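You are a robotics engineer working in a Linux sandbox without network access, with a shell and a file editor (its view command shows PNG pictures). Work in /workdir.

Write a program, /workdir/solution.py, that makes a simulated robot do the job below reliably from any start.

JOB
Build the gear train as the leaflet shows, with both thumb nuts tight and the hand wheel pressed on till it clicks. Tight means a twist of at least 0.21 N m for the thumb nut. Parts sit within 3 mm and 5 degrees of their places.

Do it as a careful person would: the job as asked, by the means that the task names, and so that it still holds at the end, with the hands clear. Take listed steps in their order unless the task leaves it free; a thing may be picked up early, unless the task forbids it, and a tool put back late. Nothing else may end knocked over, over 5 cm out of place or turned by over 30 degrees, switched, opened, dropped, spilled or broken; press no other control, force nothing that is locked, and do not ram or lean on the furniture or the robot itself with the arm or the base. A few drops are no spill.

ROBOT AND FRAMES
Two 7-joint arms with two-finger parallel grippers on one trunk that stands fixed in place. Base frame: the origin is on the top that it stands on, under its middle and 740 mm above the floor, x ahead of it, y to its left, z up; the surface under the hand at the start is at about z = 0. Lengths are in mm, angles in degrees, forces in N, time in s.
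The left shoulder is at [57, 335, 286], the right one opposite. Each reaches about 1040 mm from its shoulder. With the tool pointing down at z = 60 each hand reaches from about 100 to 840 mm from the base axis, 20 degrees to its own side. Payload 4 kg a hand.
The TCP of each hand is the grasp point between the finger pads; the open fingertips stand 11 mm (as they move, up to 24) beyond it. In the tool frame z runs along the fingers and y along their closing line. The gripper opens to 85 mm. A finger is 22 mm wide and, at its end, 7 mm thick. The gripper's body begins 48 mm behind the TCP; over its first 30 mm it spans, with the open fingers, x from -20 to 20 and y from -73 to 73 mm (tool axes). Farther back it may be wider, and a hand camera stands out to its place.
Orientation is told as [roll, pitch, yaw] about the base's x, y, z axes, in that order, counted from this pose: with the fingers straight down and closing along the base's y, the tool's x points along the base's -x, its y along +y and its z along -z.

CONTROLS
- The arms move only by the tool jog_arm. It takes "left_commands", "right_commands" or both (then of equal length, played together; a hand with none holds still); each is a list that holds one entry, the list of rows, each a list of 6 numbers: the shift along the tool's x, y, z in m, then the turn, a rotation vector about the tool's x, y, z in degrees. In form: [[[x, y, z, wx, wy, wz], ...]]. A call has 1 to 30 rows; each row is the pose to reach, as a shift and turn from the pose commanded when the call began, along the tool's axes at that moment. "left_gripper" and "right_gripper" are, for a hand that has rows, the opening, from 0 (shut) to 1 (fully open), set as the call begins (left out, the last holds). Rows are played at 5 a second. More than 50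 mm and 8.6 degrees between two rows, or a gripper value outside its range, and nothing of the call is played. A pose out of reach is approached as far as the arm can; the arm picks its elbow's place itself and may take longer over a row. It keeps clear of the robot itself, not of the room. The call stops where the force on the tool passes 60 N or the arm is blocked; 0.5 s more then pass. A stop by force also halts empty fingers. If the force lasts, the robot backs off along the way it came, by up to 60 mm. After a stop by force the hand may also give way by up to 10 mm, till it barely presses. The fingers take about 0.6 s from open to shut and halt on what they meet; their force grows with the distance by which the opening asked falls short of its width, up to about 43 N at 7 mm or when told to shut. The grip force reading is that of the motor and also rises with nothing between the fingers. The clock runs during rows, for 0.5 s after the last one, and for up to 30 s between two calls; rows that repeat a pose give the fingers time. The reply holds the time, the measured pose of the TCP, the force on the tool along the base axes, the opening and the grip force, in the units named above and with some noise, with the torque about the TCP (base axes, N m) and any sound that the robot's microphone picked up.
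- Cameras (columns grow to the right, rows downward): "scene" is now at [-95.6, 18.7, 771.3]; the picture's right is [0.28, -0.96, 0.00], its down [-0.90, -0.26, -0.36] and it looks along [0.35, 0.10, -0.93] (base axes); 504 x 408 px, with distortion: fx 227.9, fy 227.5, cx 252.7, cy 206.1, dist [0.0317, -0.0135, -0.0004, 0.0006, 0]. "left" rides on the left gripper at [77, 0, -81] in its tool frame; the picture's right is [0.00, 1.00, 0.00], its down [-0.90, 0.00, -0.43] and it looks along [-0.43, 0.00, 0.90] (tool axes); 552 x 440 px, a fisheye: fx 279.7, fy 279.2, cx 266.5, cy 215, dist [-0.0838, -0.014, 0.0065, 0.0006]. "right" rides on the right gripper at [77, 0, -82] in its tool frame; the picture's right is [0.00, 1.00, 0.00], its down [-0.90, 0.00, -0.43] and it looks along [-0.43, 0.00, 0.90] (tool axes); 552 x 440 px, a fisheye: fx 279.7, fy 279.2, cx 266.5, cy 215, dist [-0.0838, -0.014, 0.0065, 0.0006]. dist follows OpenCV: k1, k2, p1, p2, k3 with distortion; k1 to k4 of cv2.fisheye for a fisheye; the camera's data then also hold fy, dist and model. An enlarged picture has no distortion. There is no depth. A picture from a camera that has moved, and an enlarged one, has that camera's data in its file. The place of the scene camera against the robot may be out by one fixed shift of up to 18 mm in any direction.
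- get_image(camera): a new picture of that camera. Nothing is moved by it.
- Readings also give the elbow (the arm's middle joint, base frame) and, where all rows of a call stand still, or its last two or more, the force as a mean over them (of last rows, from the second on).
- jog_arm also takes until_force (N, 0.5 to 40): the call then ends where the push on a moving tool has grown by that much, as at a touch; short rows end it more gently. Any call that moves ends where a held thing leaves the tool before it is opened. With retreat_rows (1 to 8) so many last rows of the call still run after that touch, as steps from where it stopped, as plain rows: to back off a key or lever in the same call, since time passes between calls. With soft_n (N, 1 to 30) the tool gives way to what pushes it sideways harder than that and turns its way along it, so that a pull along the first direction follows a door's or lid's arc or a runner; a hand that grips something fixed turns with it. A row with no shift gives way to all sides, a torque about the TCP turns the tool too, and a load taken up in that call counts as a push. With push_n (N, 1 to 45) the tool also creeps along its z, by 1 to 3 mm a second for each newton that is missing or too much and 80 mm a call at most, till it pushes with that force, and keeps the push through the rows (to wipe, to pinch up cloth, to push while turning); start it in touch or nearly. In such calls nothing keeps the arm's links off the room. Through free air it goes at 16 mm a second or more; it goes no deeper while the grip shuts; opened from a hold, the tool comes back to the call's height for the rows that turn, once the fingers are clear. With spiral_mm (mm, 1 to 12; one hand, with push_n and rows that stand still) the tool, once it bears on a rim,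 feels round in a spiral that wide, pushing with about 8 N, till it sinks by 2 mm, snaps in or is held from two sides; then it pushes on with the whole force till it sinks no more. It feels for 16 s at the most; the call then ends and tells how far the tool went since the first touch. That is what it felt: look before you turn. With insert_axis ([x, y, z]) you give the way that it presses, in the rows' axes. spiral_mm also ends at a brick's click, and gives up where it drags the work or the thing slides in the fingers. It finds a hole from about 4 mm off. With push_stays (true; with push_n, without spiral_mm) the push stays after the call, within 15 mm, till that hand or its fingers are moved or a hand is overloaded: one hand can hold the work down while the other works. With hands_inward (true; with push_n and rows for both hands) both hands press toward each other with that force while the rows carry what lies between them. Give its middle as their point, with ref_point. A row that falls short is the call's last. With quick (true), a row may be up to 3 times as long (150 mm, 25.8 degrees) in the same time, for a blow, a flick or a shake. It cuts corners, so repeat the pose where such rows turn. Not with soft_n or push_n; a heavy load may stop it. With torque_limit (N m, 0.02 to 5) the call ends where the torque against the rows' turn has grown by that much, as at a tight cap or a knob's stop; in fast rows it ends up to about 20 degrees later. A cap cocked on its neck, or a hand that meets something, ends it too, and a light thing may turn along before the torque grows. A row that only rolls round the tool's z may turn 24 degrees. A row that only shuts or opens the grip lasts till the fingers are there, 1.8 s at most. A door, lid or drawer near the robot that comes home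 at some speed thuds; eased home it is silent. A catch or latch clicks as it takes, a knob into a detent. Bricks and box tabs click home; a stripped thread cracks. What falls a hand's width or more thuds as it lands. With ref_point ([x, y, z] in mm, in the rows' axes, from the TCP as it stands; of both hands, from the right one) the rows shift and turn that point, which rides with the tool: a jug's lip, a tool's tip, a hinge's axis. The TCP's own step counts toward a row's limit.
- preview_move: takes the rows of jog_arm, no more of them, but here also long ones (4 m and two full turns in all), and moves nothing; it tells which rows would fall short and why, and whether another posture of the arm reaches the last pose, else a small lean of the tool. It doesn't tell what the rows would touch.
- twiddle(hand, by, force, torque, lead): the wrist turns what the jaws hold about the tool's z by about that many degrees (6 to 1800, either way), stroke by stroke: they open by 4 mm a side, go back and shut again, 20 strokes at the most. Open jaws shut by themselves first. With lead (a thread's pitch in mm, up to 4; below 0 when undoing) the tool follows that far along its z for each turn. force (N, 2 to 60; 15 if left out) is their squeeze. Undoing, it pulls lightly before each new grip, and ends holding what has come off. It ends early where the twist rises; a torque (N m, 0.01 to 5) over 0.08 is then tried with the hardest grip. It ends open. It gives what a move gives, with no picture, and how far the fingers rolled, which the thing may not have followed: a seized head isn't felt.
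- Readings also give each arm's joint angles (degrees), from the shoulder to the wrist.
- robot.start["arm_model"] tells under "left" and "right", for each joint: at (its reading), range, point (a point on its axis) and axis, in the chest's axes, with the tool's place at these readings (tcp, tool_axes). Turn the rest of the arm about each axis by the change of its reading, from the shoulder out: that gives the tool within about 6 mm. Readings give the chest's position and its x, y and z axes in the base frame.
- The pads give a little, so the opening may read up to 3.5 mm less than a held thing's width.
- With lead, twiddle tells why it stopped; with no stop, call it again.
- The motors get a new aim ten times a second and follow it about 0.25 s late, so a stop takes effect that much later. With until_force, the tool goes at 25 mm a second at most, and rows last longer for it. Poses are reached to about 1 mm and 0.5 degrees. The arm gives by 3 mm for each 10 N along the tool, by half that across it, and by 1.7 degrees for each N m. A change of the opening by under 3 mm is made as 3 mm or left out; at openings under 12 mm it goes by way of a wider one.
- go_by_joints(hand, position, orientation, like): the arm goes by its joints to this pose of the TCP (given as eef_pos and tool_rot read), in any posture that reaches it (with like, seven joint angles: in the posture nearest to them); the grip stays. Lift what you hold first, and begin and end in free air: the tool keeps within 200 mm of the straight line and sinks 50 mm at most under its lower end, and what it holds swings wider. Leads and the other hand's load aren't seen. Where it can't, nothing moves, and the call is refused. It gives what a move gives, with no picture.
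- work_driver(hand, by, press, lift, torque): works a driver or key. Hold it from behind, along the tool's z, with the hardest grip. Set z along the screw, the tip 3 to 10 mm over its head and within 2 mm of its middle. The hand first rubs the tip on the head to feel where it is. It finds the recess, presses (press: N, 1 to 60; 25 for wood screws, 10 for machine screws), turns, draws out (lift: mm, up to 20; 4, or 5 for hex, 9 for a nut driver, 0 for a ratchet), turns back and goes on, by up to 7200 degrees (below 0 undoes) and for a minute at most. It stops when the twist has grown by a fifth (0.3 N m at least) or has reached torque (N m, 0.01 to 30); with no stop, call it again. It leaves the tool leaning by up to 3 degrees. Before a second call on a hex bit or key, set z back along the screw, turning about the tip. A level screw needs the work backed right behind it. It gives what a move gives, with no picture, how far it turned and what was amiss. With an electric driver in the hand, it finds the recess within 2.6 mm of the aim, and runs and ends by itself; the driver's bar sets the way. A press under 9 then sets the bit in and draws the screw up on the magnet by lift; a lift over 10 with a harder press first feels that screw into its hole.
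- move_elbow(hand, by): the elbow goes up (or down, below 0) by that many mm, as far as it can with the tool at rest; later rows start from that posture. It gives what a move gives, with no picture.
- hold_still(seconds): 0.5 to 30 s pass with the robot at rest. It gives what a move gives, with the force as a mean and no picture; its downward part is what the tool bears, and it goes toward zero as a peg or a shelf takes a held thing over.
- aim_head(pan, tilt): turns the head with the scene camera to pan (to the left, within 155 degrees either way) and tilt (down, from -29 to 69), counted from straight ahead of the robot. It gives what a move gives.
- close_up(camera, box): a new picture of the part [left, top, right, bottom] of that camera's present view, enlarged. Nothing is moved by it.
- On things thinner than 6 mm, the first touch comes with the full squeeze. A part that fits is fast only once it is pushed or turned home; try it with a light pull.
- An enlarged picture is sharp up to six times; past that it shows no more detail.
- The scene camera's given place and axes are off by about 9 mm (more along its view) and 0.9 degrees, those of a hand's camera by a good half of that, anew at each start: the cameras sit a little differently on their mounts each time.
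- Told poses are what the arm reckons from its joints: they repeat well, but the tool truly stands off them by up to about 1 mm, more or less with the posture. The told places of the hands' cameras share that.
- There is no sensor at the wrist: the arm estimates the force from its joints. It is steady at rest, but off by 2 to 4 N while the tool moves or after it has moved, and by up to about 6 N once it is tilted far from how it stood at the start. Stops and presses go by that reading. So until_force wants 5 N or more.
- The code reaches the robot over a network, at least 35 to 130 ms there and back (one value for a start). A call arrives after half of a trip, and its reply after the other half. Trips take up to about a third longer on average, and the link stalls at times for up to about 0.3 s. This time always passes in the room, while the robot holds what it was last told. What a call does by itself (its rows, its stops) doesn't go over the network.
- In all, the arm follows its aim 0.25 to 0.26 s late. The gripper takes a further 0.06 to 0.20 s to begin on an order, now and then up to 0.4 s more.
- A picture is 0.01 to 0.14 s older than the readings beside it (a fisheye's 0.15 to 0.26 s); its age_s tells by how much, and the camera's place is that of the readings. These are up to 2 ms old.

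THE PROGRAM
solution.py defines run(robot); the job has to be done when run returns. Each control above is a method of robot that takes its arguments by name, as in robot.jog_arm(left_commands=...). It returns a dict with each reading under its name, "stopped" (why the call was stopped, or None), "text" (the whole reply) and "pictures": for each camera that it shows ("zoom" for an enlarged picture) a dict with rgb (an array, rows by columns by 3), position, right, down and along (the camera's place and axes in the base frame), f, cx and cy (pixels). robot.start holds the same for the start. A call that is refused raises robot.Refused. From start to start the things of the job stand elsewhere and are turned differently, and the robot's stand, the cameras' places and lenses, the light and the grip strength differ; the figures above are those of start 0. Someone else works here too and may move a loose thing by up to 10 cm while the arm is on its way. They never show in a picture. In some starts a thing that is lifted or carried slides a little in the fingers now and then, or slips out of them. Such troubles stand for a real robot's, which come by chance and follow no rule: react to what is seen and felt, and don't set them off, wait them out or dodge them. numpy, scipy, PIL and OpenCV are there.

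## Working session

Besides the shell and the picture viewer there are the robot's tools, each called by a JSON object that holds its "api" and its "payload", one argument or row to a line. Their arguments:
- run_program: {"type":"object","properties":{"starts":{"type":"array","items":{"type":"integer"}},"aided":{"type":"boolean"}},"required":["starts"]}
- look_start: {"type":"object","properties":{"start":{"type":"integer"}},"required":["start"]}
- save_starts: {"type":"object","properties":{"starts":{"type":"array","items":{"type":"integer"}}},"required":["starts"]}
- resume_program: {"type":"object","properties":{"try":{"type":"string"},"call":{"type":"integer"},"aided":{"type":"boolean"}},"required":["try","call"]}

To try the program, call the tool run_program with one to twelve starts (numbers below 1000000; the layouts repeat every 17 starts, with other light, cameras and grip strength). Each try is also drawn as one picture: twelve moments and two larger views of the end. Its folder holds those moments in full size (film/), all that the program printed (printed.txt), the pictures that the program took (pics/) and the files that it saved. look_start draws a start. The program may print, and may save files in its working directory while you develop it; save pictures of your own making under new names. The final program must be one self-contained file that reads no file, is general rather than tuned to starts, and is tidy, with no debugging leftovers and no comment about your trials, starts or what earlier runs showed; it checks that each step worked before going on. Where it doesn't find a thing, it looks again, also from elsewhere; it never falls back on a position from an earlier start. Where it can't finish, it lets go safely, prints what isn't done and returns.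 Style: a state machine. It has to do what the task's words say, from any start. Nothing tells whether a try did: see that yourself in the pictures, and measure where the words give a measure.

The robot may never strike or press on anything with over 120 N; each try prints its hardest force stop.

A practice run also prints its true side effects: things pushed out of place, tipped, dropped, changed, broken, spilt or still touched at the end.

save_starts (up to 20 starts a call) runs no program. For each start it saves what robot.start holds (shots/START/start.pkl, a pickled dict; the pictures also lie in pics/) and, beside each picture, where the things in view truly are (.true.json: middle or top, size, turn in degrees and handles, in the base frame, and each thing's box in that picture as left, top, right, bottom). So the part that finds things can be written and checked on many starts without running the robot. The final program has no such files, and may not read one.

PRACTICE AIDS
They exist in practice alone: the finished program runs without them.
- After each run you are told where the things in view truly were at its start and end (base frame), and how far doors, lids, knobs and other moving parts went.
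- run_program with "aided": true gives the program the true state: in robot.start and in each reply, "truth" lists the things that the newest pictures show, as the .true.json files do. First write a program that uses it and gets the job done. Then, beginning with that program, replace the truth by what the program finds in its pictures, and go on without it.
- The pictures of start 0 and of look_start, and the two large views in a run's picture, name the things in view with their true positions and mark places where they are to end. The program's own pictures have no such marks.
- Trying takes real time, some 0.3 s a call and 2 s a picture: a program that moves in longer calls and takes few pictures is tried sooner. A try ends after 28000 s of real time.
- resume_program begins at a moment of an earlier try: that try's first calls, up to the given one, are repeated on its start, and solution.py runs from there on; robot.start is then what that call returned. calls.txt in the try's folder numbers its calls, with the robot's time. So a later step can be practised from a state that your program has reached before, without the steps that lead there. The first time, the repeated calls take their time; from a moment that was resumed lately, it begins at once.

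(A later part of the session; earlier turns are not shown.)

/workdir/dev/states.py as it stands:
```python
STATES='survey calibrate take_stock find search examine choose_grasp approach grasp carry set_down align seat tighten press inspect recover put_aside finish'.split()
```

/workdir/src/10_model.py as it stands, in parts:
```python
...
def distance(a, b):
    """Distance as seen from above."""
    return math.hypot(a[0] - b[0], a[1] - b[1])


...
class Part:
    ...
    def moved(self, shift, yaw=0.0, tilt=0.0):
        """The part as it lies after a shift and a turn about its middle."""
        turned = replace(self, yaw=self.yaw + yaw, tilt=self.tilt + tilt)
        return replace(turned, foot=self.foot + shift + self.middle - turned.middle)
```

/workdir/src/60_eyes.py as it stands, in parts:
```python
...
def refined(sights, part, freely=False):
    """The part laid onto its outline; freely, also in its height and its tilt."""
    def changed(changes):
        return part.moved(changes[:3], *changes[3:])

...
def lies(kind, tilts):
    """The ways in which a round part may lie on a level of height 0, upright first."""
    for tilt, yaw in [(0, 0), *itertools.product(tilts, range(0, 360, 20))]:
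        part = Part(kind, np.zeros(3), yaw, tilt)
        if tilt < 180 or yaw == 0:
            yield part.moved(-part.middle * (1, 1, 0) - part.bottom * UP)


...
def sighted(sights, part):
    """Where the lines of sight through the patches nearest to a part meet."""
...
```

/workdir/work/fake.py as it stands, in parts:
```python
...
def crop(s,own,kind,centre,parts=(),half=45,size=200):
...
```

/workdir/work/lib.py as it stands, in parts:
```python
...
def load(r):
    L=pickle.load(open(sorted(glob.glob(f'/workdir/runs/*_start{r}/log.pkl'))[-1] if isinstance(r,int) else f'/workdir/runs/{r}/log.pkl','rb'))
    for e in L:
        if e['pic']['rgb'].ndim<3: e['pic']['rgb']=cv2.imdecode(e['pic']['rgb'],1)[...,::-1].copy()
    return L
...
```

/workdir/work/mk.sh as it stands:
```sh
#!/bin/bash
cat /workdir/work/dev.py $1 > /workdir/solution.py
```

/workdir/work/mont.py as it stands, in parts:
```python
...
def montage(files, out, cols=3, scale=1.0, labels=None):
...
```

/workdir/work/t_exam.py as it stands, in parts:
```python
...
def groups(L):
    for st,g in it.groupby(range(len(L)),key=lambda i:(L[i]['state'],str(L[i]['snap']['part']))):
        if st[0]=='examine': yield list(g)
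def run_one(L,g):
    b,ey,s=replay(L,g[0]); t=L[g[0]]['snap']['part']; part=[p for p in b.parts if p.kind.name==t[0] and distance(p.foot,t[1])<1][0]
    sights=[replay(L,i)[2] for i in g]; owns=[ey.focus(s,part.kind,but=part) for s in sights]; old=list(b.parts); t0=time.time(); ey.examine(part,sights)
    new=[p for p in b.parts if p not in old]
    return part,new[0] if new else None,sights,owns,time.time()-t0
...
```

```bash
cd /workdir
cat > work/d.sh <<'EOF'
#!/bin/bash
# d.sh RUN PATTERN before after [nth] [width]
f=/workdir/runs/$1/detail.txt; n=$(grep -n "$2" $f | sed -n "${5:-1}p" | cut -d: -f1)
sed -n "$((n-$3)),$((n+$4))p" $f | grep -v "${X:-preview\|move_elbow\|parked}" | sed "s/{'[a-z]*_gripper': [0-9.]*}//; s/  */ /g; s/the force on the tool changed.*commanded p/TOUCH/" | cut -c1-${6:-180}
EOF
chmod +x work/d.sh; X=zzz work/d.sh 024_start136 "SETBACK no clear" 32 1 1 230 | uniq
```

```text
FIND long pillar cpu 22
EXAMINE long pillar cpu 22
 part long pillar [ 67.5 -77.2 15. ] yaw 10 tilt 90 q 0.96 checked | err [ 1.6 -0.6 1. ] tilt 90
FIND long pillar cpu 22
CHOOSE_GRASP long pillar cpu 22
 move_elbow [-47.1 9.4 39.5 95.4 -6.1 77.3 7.8] 
 plan left [ 67.5 -77.2 15. ] [ 9.8 -36. 9.2 19.2 16. 0. 0. ] 5 [102.1 164.7 0. ]
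APPROACH long pillar cpu 23
 move_elbow [-47.1 9.4 39.5 95.4 -6.1 77.3 7.8] 
 334 600.4 l [269.4 641.9 292.9 9.9 -36.3] w35.5/0 F[-1. 0.4 -0.3] | [299.0, 193.0, 31.0] rel [116.3 447.3 239.5] tilt 0 z [10.0, 53.0]
 335 604.2 l [436.9 229.9 209.4 10. -36.1] w35.5/0 F[-1. 0.6 -0.7] | [299.0, 193.0, 31.0] rel [ -9.8 12.5 227.9] tilt 0 z [10.0, 53.0]
 336 608.0 l [ 86.7 -72.2 126.9 9.8 -35.6] w35.5/0 F[ 0.8 -2.1 -2. ] | [87.0, -73.0, 14.0] rel [65.9 0.8 91.7] tilt 90 z [3.0, 26.0]
 pic 68 left
 339 610.2 l [ 86.3 -73.5 122.9 9.2 -36.1] w35.5/0 F[-1.3 -0.8 0. ] | [87.0, -73.0, 14.0] rel [64.8 -0.2 87.5] tilt 90 z [3.0, 26.0]
 340 613.6 l [ 86.4 -73.6 71.4 9.3 -36.1] w35.5/0 F[-1.1 -2. -0.6] {'until_force': 9.0} | [87.0, -73.0, 14.0] rel [34.4 -0.4 46. ] tilt 90 z [3.0, 26.0]
 pic 69 left
 part long pillar [ 68. -76.2 15. ] yaw 9 tilt 90 q 0.79 checked | err [2.2 0.1 1. ] tilt 90
GRASP long pillar cpu 23
 343 615.9 l [ 86.5 -73.7 71.5 8.7 -36.1] w35.5/0 F[-1.4 -1.2 -1.3] | [87.0, -73.0, 14.0] rel [34.4 -0.5 46.1] tilt 90 z [3.0, 26.0]
 344 616.8 l [ 86.6 -73.1 71.6 8.7 -36.1] w35.5/0 F[-2. -1.6 -0.9] | [87.0, -73.0, 14.0] rel [34.3 0. 46.3] tilt 90 z [3.0, 26.0]
 345 619.6 l [ 87.1 -73.2 33.4 8.8 -36.1] w35.5/0 F[-0.9 -2.3 -0.2] {'until_force': 9.0} | [87.0, -73.0, 14.0] rel [11.4 -0.2 15.7] tilt 90 z [3.0, 26.0]
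 346 621.3 l [ 87. -73.2 33.5 8.8 -35.6] w16.3/51 F[-1.5 -1.4 0.8] | [87.0, -73.0, 14.0] rel [11.4 -0.2 15.8] tilt 90 z [3.0, 26.0]
 347 623.1 l [ 88.1 -72.9 126.3 9. -36. ] w16.3/51 F[-0.1 -1.2 -2.2] | [88.0, -72.0, 107.0] rel [11.4 -0.9 15.6] tilt 90 z [95.0, 119.0]
CARRY long pillar cpu 23
 348 628.3 l [ 82.9 162.7 116.8 5.5 54.7] w16.3/51 F[ 0.5 -1.6 1.4] | [102.0, 165.0, 118.0] rel [12.1 -0.4 15. ] tilt 0 z [97.0, 140.0]
SET_DOWN long pillar cpu 23
 349 629.2 l [ 84.2 162.9 116.8 5.5 54.1] w16.3/51 F[-0.9 -0.8 1.5] | [104.0, 165.0, 118.0] rel [12.6 -0.2 15.4] tilt 0 z [97.0, 140.0]
 350 634.8 l [ 84.5 163.4 23.2 5.5 54.2] w16.3/51 F[-0.1 -0.6 2.2] {'until_force': 9.0} | [104.0, 166.0, 25.0] rel [13. -0.7 14.9] tilt 0 z [3.0, 46.0]
 351 636.6 l [ 84.5 163.4 23.2 5.5 54.2] w33.7/0 F[ 0. -0.5 2.3] | [104.0, 166.0, 21.0] rel [ 9.7 -0.7 17.2] tilt 0 z [0.0, 43.0]
 352 637.9 l [ 84.4 163. 128. 5.5 54.1] w33.7/0 F[ 0. -0.9 0.5] | [104.0, 166.0, 21.0] rel [-75.1 -1.2 78.8] tilt 0 z [0.0, 43.0]
FIND long pillar cpu 23
EXAMINE long pillar cpu 23
SETBACK no clear way for the left arm
RECOVER long pillar cpu 26
```

```bash
cd /workdir; work/d.sh 024_start137 "SETBACK it is not on its pin" 28 62 1 220 | grep -v "pic .* scene"
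```

```text
 part thumb nut [ 216.5 -140.8 0. ] yaw 0 tilt 0 q 0.97 checked | err [-0.5 -0.8 -0.5] tilt 0
FIND thumb nut cpu 36
CHOOSE_GRASP thumb nut cpu 36
 plan left [ 216.5 -140.8 0. ] [284.9 0. 2.5 28. 16. 0. 0. ] 45 None
APPROACH thumb nut cpu 36
 627 1169.2 l [ 216.8 -141. 129. -75.2 -0.2] w44.4/0 F[-3.7 1.9 1.2] | [217.0, -140.0, 8.0] rel [ -0.5 -0. 121. ] tilt 0 z [0.0, 15.0]
 pic 146 left
 630 1171.5 l [ 216.4 -140.9 122.7 -75.1 0.3] w44.4/0 F[-1.9 0.5 3.1] | [217.0, -140.0, 8.0] rel [ -1.3 -0.8 114.7] tilt 0 z [0.0, 15.0]
 631 1174.9 l [ 216.2 -141.3 71.2 -75.1 0.2] w44.4/0 F[-1.4 1.4 2.9] {'until_force': 9.0} | [217.0, -140.0, 8.0] rel [-1.3 -1.1 63.2] tilt 0 z [0.0, 15.0]
 pic 147 left
 part thumb nut [105.8 -66.1 0. ] yaw -0 tilt -0 q 1.00 | err [-1.2 0.9 -0.5] tilt 180
 part thumb nut [ 216.6 -140.9 0. ] yaw 0 tilt 0 q 0.98 checked | err [-0.4 -0.9 -0.5] tilt 0
GRASP thumb nut cpu 37
 634 1177.1 l [ 216.4 -140.4 71.4 -75.1 -0.4] w44.4/0 F[-0.5 1.1 2.4] | [217.0, -140.0, 8.0] rel [ 0.2 -1. 63.4] tilt 0 z [0.0, 15.0]
 635 1180.3 l [ 216.6 -141.2 25.8 -75.1 -0.4] w44.4/0 F[-0.7 1.9 3. ] {'until_force': 9.0} | [217.0, -140.0, 8.0] rel [-0.9 -0.8 17.8] tilt 0 z [0.0, 15.0]
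 636 1181.9 l [ 216.5 -140.3 25.9 -75.1 -0.3] w26.7/39 F[-1.2 1.3 2.9] | [216.0, -139.0, 8.0] rel [-1.3 0.1 17.9] tilt 0 z [0.0, 15.0]
 637 1183.6 l [ 217. -140.7 124.2 -75.1 -0.2] w26.7/38 F[-0.1 1.3 0.4] | [217.0, -140.0, 106.0] rel [-0.6 -0.1 18.2] tilt 0 z [98.0, 113.0]
CARRY thumb nut cpu 37
 638 1188.1 l [369.2 191.1 123.3 44.8 -0.5] w26.4/39 F[-2.1 0.2 1.6] | [369.0, 191.0, 109.0] rel [-0.1 -0.1 14.3] tilt 0 z [102.0, 117.0] !!SLIDE
ALIGN thumb nut cpu 37
 639 1189.1 l [368.9 191.7 105.9 45.2 -0.1] w26.4/39 F[-3.1 2.4 3.5] | [368.0, 192.0, 92.0] rel [-0.4 -0.9 13.9] tilt 1 z [84.0, 99.0]
SEAT thumb nut cpu 37
 640 1190.9 l [369.6 190.9 93.7 45.2 -0.1] w26.4/38 F[-1. 2.3 3.7] {'until_force': 9.0} row 6 (left hand): TOUCH | [369.0, 191.0, 79.0] rel [-0.3 -0.5 14.7] tilt 1 z [72.0, 87.0]
TIGHTEN thumb nut cpu 37
 641 1192.7 l [369.6 190.8 93.7 45.2 -0.1] w42.3/0 F[-0.9 2.1 3.5] | [361.0, 177.0, 72.0] rel [-15.8 3.6 21.7] tilt 90 z [55.0, 89.0]
 642 1193.7 l [370.2 191.2 127.8 45.2 -0.1] w42.3/0 F[-0.9 1.9 0.7] | [361.0, 177.0, 72.0] rel [-16.5 3.4 55.8] tilt 90 z [55.0, 89.0]
INSPECT thumb nut cpu 37
 pic 148 left
SETBACK it is not on its pin
RECOVER thumb nut cpu 37
TAKE_STOCK thumb nut cpu 37
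 646 1199.7 l [397.9 404.7 320. 80.1 -0. ] w85.3/0 F[-0.6 -0.7 1.1] | [361.0, 177.0, 72.0] rel [-230.7 3.2 248. ] tilt 90 z [55.0, 89.0]
 647 1203.2 l [125. 693.6 320.7 80.1 0.2] w85.3/0 F[-1.3 0.1 1. ] | [361.0, 177.0, 72.0] rel [-469.2 321.3 247.1] tilt 90 z [55.0, 89.0]
 part hand wheel [262.4 -93. -0. ] yaw -0 tilt 0 q 0.99 | err [ 0.4 -0. -0. ] tilt 0
 part thumb nut [105.9 -66.1 0. ] yaw -0 tilt -0 q 1.00 | err [-1.1 0.9 -0.5] tilt 180
FIND thumb nut cpu 37
EXAMINE thumb nut cpu 37
 part thumb nut [105.9 -66.1 0. ] yaw -0 tilt -0 q 1.00 checked | err [-1.1 0.9 -0.5] tilt 180
FIND thumb nut cpu 37
CHOOSE_GRASP thumb nut cpu 37
 plan left [105.9 -66.1 0. ] [314.9 0. 2.5 28. 16. 0. 0. ] 45 None
APPROACH thumb nut cpu 37
 656 1212.2 l [153.9 683.9 314.5 -45.3 0.1] w44.4/0 F[-3.9 1.7 1.1] | [361.0, 177.0, 72.0] rel [505.6 208.9 243.7] tilt 90 z [55.0, 89.0]
 657 1216.3 l [435. 301.9 222.1 -45.2 0.1] w44.4/0 F[-0.6 3.1 1.4] | [361.0, 177.0, 72.0] rel [ 36.2 140. 150.7] tilt 90 z [55.0, 89.0]
 658 1220.5 l [106.1 -65.9 126.2 -45. -0.2] w44.4/0 F[-0.8 2.3 1.4] | [107.0, -67.0, 8.0] rel [ 1.8 0.6 118.2] tilt 180 z [0.0, 15.0]
 pic 155 left
 661 1222.8 l [106.9 -68.2 122.9 -45.1 0.4] w44.4/0 F[-1.4 1.8 2.1] | [107.0, -67.0, 8.0] rel [ -1.6 -0.5 114.9] tilt 180 z [0.0, 15.0]
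 662 1226.1 l [106.5 -68.6 71.7 -45. 0.4] w44.4/0 F[-2. 1.3 3.5] {'until_force': 9.0} | [107.0, -67.0, 8.0] rel [-1.2 -1.3 63.7] tilt 180 z [0.0, 15.0]
 pic 156 left
 part thumb nut [107.2 -68.6 -0. ] yaw -0 tilt -0 q 0.96 checked | err [ 0.2 -1.6 -0.5] tilt 180
GRASP thumb nut cpu 38
 665 1228.4 l [107.7 -68.6 71.9 -45.5 -0.3] w44.4/0 F[-0.9 1.6 2.4] | [107.0, -67.0, 8.0] rel [-1.3 -0.4 63.9] tilt 180 z [0.0, 15.0]
 666 1229.3 l [106.5 -68.5 71.7 -45. 0.1] w44.4/0 F[-1. 1.7 1.5] | [107.0, -67.0, 8.0] rel [-0.8 -1.6 63.7] tilt 180 z [0.0, 15.0]
 667 1230.3 l [107.7 -68.4 71.9 -45. 0.1] w44.4/0 F[-1.1 1.6 1.6] | [107.0, -67.0, 8.0] rel [-1.6 -0.7 63.9] tilt 180 z [0.0, 15.0]
 668 1233.5 l [106.9 -68.3 25.6 -45. 0.1] w44.4/0 F[-1.9 1.2 2.5] {'until_force': 9.0} | [107.0, -67.0, 8.0] rel [-0.9 -1. 17.6] tilt 180 z [0.0, 15.0]
 669 1235.2 l [107. -68.6 26.1 -45.5 -0.1] w27.5/39 F[-1.5 0.7 2.5] | [106.0, -67.0, 8.0] rel [-1.8 -0.4 18.1] tilt 180 z [0.0, 15.0]
 670 1237.0 l [106.9 -67.7 124.1 -45.6 -0.1] w27.5/39 F[-1. 0.3 -0.1] | [106.0, -67.0, 105.0] rel [-1.1 0.2 19.1] tilt 180 z [98.0, 113.0]
CARRY thumb nut cpu 38
 671 1241.0 l [368.5 192.6 122.9 45.1 -0.3] w27.5/39 F[-2.9 1. 1.1] | [368.0, 192.0, 104.0] rel [-0.7 0.1 18.9] tilt 180 z [97.0, 112.0]
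ALIGN thumb nut cpu 38
 672 1242.2 l [370.2 191.9 108.8 45.1 -0.4] w27.5/38 F[-1.8 2.4 10.3] | [369.0, 192.0, 90.0] rel [-0.6 -1. 18.8] tilt 171 z [80.0, 101.0]
 673 1243.2 l [370.9 191.7 107.6 45.2 0. ] w27.5/39 F[-0.7 2.2 10. ] | [370.0, 192.0, 89.0] rel [-0.4 -0.9 18.6] tilt 165 z [77.0, 101.0]
 674 1244.2 l [370. 191.7 106.6 44.8 0. ] w27.5/39 F[0.1 2.1 9.9] | [369.0, 192.0, 88.0] rel [-0.5 -0.8 18.6] tilt 160 z [75.0, 102.0]
SEAT thumb nut cpu 38
 675 1245.4 l [372.2 191.2 104.4 44.8 0.1] w26.7/39 F[-1.7 0.6 2.4] {'until_force': 9.0} row 3 (left hand): TOUCH | [372.0, 191.0, 87.0] rel [-0.3 -0.1 17.4] tilt 143 z [69.0, 104.0]
 676 1254.9 l [373.1 196. 92.9 44.1 0.4] w26.7/39 F[-0.4 0.8 3.4] {'push_n': 10, 'spiral_mm': 3} stopped in row 5 (left hand): it sank and bears again, or is hel ['the left tool went since the first touch: [0.8, 4.6, -8.
TIGHTEN thumb nut cpu 38
 677 1256.6 l [373.1 196. 92.8 44.1 0.4] w43.5/0 F[-0.7 0.5 2.1] | [373.0, 196.0, 75.0] rel [-0.2 -0.1 17.8] tilt 144 z [58.0, 92.0]
 678 1257.6 l [369.6 191.5 91.9 45. -0. ] w43.5/0 F[-0.9 1.9 3.5] | [373.0, 196.0, 75.0] rel [ 5.6 -0.7 16.9] tilt 144 z [58.0, 92.0]
 679 1258.9 l [369.7 191.5 92. 45. -0. ] w43.5/0 F[-1. 1.7 3.4] | [373.0, 196.0, 75.0] rel [ 5.5 -0.8 17. ] tilt 144 z [58.0, 92.0]
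 680 1259.9 l [369.9 192.3 128.5 45. 0.1] w43.5/0 F[-1.7 0.9 -0.1] | [373.0, 196.0, 75.0] rel [ 4.7 -0.6 53.5] tilt 144 z [58.0, 92.0]
INSPECT thumb nut cpu 38
 pic 157 left
SETBACK it is not home
RECOVER thumb nut cpu 38
TAKE_STOCK thumb nut cpu 38
 683 1264.6 l [396.9 405.1 318.9 79.7 -0.3] w85.3/0 F[-0.6 1.3 0.9] | [373.0, 196.0, 75.0] rel [-208.7 12.6 245.1] tilt 144 z [58.0, 92.0]
 684 1268.0 l [123. 693.1 322.6 80.3 0.3] w85.3/0 F[0. 1.5 3.2] | [373.0, 196.0, 75.0] rel [-449.2 331. 244.1] tilt 144 z [58.0, 92.0]
```

```bash
cd /workdir; X=zzz work/d.sh 024_start138 "SETBACK jog_arm" 14 22 1 260 | uniq; grep -h "spiral_mm" runs/02[2-4]_*/detail.txt | sed "s/.*spiral_mm': [0-9]*} //; s/|.*//; s/\[.*//; s/left\|right//g" | sort | uniq -c
```

```text
 pic 121 right
 part long pillar [118.4 104.8 9. ] yaw 72 tilt 90 q 0.99 checked | err [1.1 1.3 1. ] tilt 90
GRASP long pillar cpu 31
 530 971.7 r [128.9 136.5 71.8 71.8 -44.1] w35.6/0 F[0.7 2.1 0. ] | [124.0, 124.0, 8.0] rel [34.8 -0.7 55.1] tilt 90 z [-3.0, 20.0]
 531 974.9 r [129. 136.7 26.4 72.1 -43.8] w35.6/0 F[1.7 1.8 0.6] {'until_force': 9.0} | [124.0, 124.0, 8.0] rel [ 2.9 -0.9 22.7] tilt 90 z [-3.0, 20.0]
 532 976.7 r [129.1 136.7 26.5 72.1 -43.8] w16.5/46 F[1.5 1.9 0.5] | [125.0, 124.0, 8.0] rel [ 3.2 -0.1 22.6] tilt 90 z [-3.0, 20.0]
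 533 978.5 r [129.6 136.6 124.8 72.1 -43.8] w16.5/45 F[ 0.8 1.8 -1. ] | [125.0, 124.0, 107.0] rel [ 2.6 -0.6 22.1] tilt 90 z [95.0, 118.0]
CARRY long pillar cpu 31
 preview right hand would fall short: row 3 (row 3: the arm would meet the robot's body; short by 3.0 mm and 7.0 degrees; another posture of the arm reaches the last pose)
 preview right hand would fall short: row 4 (row 4: the arm would meet the robot's body; short by 3.0 mm and 7.0 degrees; another posture of the arm reaches the last pose)
 preview right hand would fall short: row 3 (row 3: the arm would meet the robot's body; short by 3.0 mm and 7.0 degrees; another posture of the arm reaches the last pose)
 preview right hand would fall short: row 4 (row 4: the arm would meet the robot's body; short by 3.0 mm and 7.0 degrees; another posture of the arm reaches the last pose)
 preview right hand would fall short: row 3 (row 3: the arm would meet the robot's body; short by 3.0 mm and 7.0 degrees; another posture of the arm reaches the last pose)
 534 984.2 r [160.6 165.6 131. 13.7 34.6] w16.5/46 F[0. 0.5 2.5] ['right hand out of reach, approached as far as the arm can: row 16 (row 16: the arm would m'] | [175.0, 169.0, 114.0] rel [ 2.5 0.1 22.4] tilt 12 z [91.0, 138.0]
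SETBACK jog_arm was refused: row 1 steps farther than a row can; nothing moved
RECOVER long pillar cpu 31
PUT_ASIDE long pillar cpu 31
 535 985.3 r [161.3 165.3 136.8 13.7 34.5] w16.5/46 F[0.3 0.7 2.4] | [175.0, 168.0, 120.0] rel [ 2. 0.6 21.7] tilt 12 z [97.0, 144.0]
CARRY long pillar cpu 31
 536 988.0 r [163.1 171.7 131.1 5.4 45.8] w16.5/46 F[ 0.2 -0.1 3.3] | [180.0, 173.0, 117.0] rel [ 1.7 0.3 22. ] tilt 0 z [96.0, 139.0]
SET_DOWN long pillar cpu 31
 537 989.0 r [163.4 171.6 132. 4.8 46.3] w16.5/45 F[-0.4 -0.3 3. ] | [180.0, 173.0, 119.0] rel [ 2.1 -0. 21. ] tilt 0 z [97.0, 140.0]
 538 995.0 r [163.3 172.6 34.6 4.8 46.6] w16.5/45 F[-0.3 -0.3 9.3] {'until_force': 9.0} | [180.0, 174.0, 21.0] rel [ 1.6 0.1 21.5] tilt 0 z [0.0, 43.0]
 539 997.1 r [163.2 172.6 34.6 4.9 46.6] w33.6/0 F[ 0. -0.2 3.3] | [181.0, 174.0, 21.0] rel [ 2.4 0.2 22.3] tilt 0 z [0.0, 43.0]
 540 998.5 r [163.7 171.5 125.4 4.8 46.6] w33.6/0 F[-0.9 -0.2 3. ] | [181.0, 174.0, 21.0] rel [-63.9 -1.5 84.4] tilt 0 z [0.0, 43.0]
FIND long pillar cpu 31
EXAMINE long pillar cpu 31
 541 1000.8 r [147.2 182.6 128. -13.5 -0.2] w85.1/0 F[0.2 0.2 1.8] | [181.0, 174.0, 21.0] rel [ 35.2 1. 106.9] tilt 0 z [0.0, 43.0]
 pic 122 right
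 544 1005.4 r [172. 139.6 128.4 76.5 -0.2] w85.1/0 F[0.1 1.7 1.4] | [181.0, 174.0, 21.0] rel [ 35.9 0.3 107.3] tilt 0 z [0.0, 43.0]
 pic 123 right
 move_elbow [ 65.5 35.9 -17.3 93.5 12.8 52.6 -11.1] 
 548 1012.3 r [215.6 165.5 127.6 166.5 0. ] w85.1/0 F[0.8 0.6 0.9] | [181.0, 174.0, 21.0] rel [ 35.6 0.2 106.6] tilt 0 z [0.0, 43.0]
 pic 124 right
 part long pillar [181.5 173.8 0. ] yaw -0 tilt 0 q 0.95 checked | err [ 0.5 -0.2 0.5] tilt 0
FIND long pillar cpu 32
CHOOSE_GRASP long pillar cpu 32
      8  
     47 stopped in row 5 ( hand): it sank and bears again, or is hel 
```

```bash
cd /workdir/work; cat > t_x.py <<'EOF'
from t_exam import *
ims=[];labs=[]
for r in (137,147):
    L=load(r); seen=set()
    for g in groups(L):
        t=L[g[0]]['snap']['part']; T=[x for i in g for x in L[i]['truth'] or [] if x['name']==t[0]]
        if not T or t[0] not in('thumb nut','hand wheel'): continue
        x=min(T,key=lambda x:distance(x['centre'],t[1]))
        part,p,sights,owns,dt=run_one(L,g); m=sighted(owns,part); up=next(lies(part.kind,[])); f=refined(owns,up.moved(m-up.middle),True)
        print(r,g,t[0],x['tilt'],x['foot_top_z'],'est',round(p.tilt),round(p.quality,3),'free upright',f.foot,round(f.quality,3))
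        for s,o in zip(sights[:3],owns): ims.append(crop(s,o,part.kind,np.array(x['centre']),[(p,(0,255,0))],35,260)); labs.append(f'{r} {g[0]} t{x["tilt"]}')
montage(ims[:30],'/workdir/work/m.png',6,1,labs)
EOF
python3 t_x.py
```

```text
137 [143, 144, 145] thumb nut 0 [0.0, 15.0] est 0 0.972 free upright [ 216.53 -140.91    2.1 ] 0.978
137 [208, 209, 210] thumb nut 180 [0.0, 15.0] est 0 0.972 free upright [382.71 -18.59  -1.74] 0.978
137 [224, 225, 226] hand wheel 0 [0.0, 22.0] est 0 0.973 free upright [131.2  123.96   3.03] 0.981
147 [112, 113, 114] thumb nut 0 [0.0, 15.0] est 0 0.979 free upright [ 260.11 -179.33    1.3 ] 0.982
147 [126, 127, 128] hand wheel 169 [0.0, 29.0] est 0 0.947 free upright [184.28  12.1   -5.72] 0.978
147 [138, 139, 140] hand wheel 90 [-6.0, 41.0] est 90 0.923 free upright [298.94 -89.28   3.3 ] 0.71
147 [143, 144, 145] hand wheel 0 [0.0, 22.0] est 0 0.975 free upright [254.92 -87.38   2.31] 0.98
```

View /workdir/work/m.png

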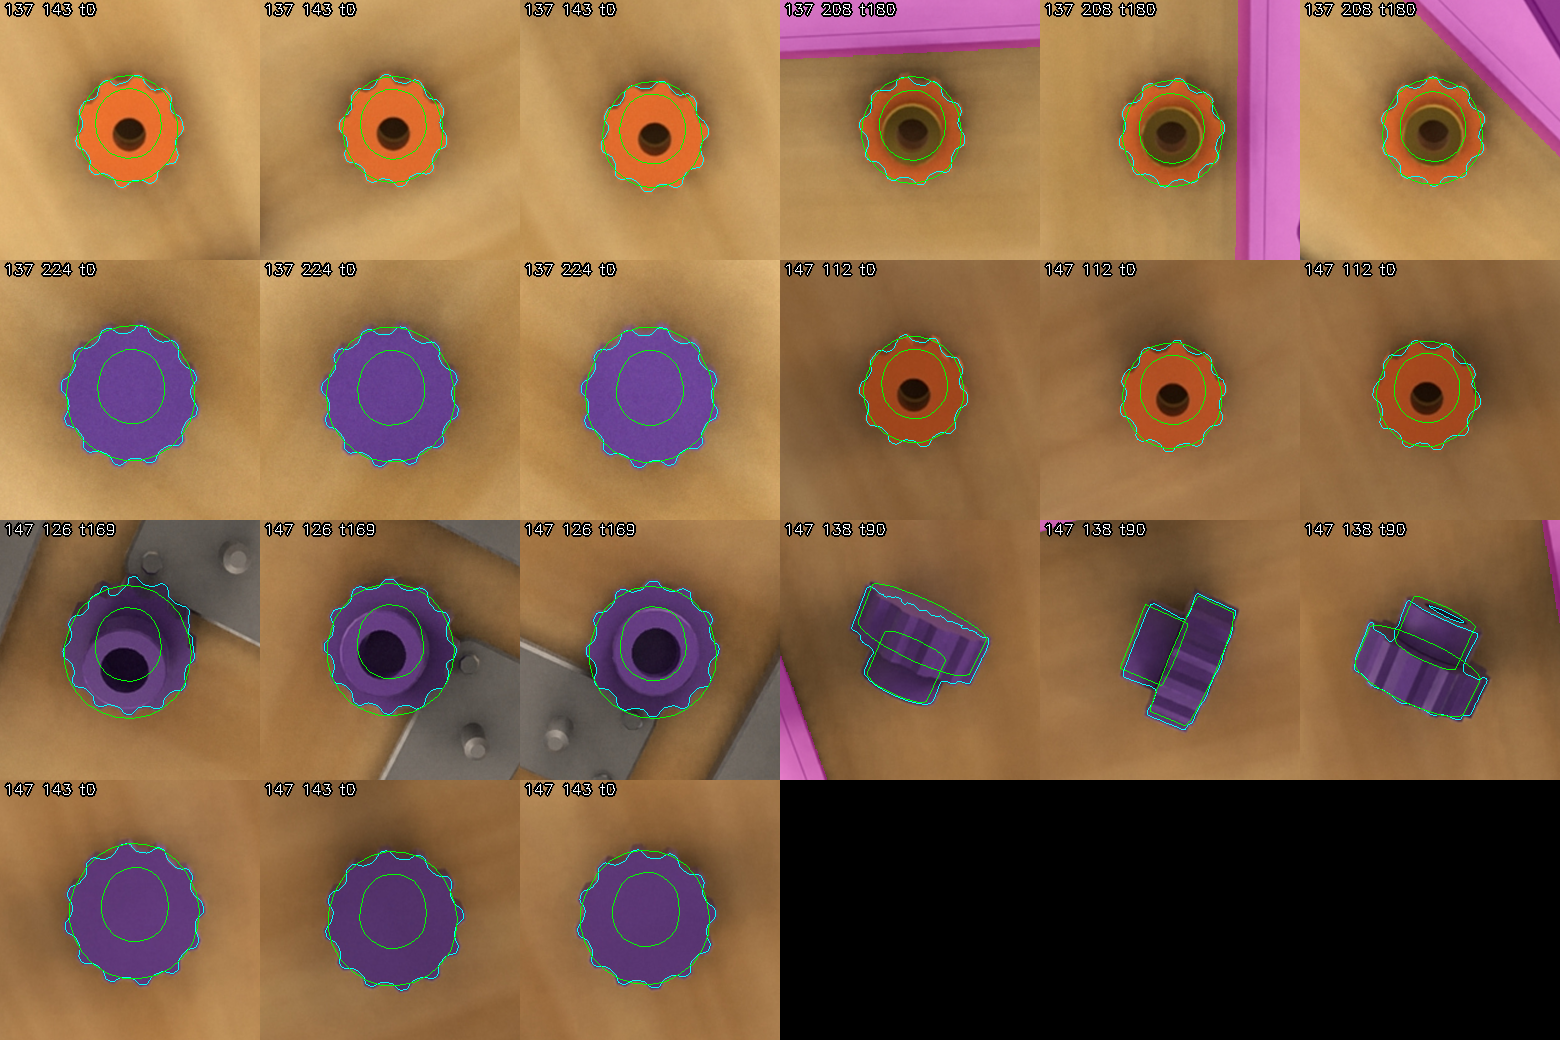

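```bash
cd /workdir; cat mk.sh; wc -l src/*.py dev/*.py
```

```text
#!/bin/bash
# mk.sh aid | log | final
cd /workdir
case $1 in
 aid) cat src/[1-5]*.py src/7*.py dev/aid.py dev/states.py dev/log.py > solution.py;;
 log) cat src/*.py dev/states.py dev/log.py $2 > solution.py;;
 final) cat src/*.py > solution.py;;
esac
python3 -m pyflakes solution.py 2>/dev/null | head; python3 -c "import ast;ast.parse(open('/workdir/solution.py').read())"; wc -l solution.py
  260 src/10_model.py
   47 src/20_view.py
  216 src/25_sight.py
  230 src/30_arm.py
  199 src/40_room.py
  293 src/50_plan.py
  287 src/60_eyes.py
  351 src/70_task.py
   61 dev/aid.py
   38 dev/fault.py
   71 dev/log.py
    1 dev/states.py
 2054 total
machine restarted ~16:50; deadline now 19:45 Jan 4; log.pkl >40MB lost
dev/fault.py (./mk.sh log dev/fault.py): drops parts on purpose; work/fake.replay(L,i) -> bench,eyes,sight
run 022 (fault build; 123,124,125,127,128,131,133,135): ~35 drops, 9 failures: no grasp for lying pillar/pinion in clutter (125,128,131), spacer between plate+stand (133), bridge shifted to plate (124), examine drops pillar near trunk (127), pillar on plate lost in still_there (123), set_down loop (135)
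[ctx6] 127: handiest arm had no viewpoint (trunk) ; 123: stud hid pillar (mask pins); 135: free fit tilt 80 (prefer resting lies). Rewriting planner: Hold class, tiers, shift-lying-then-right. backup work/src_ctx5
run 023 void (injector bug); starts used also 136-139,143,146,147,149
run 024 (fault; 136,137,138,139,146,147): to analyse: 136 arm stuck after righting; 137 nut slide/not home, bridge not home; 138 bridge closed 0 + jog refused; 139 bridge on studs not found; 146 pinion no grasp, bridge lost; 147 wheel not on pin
```

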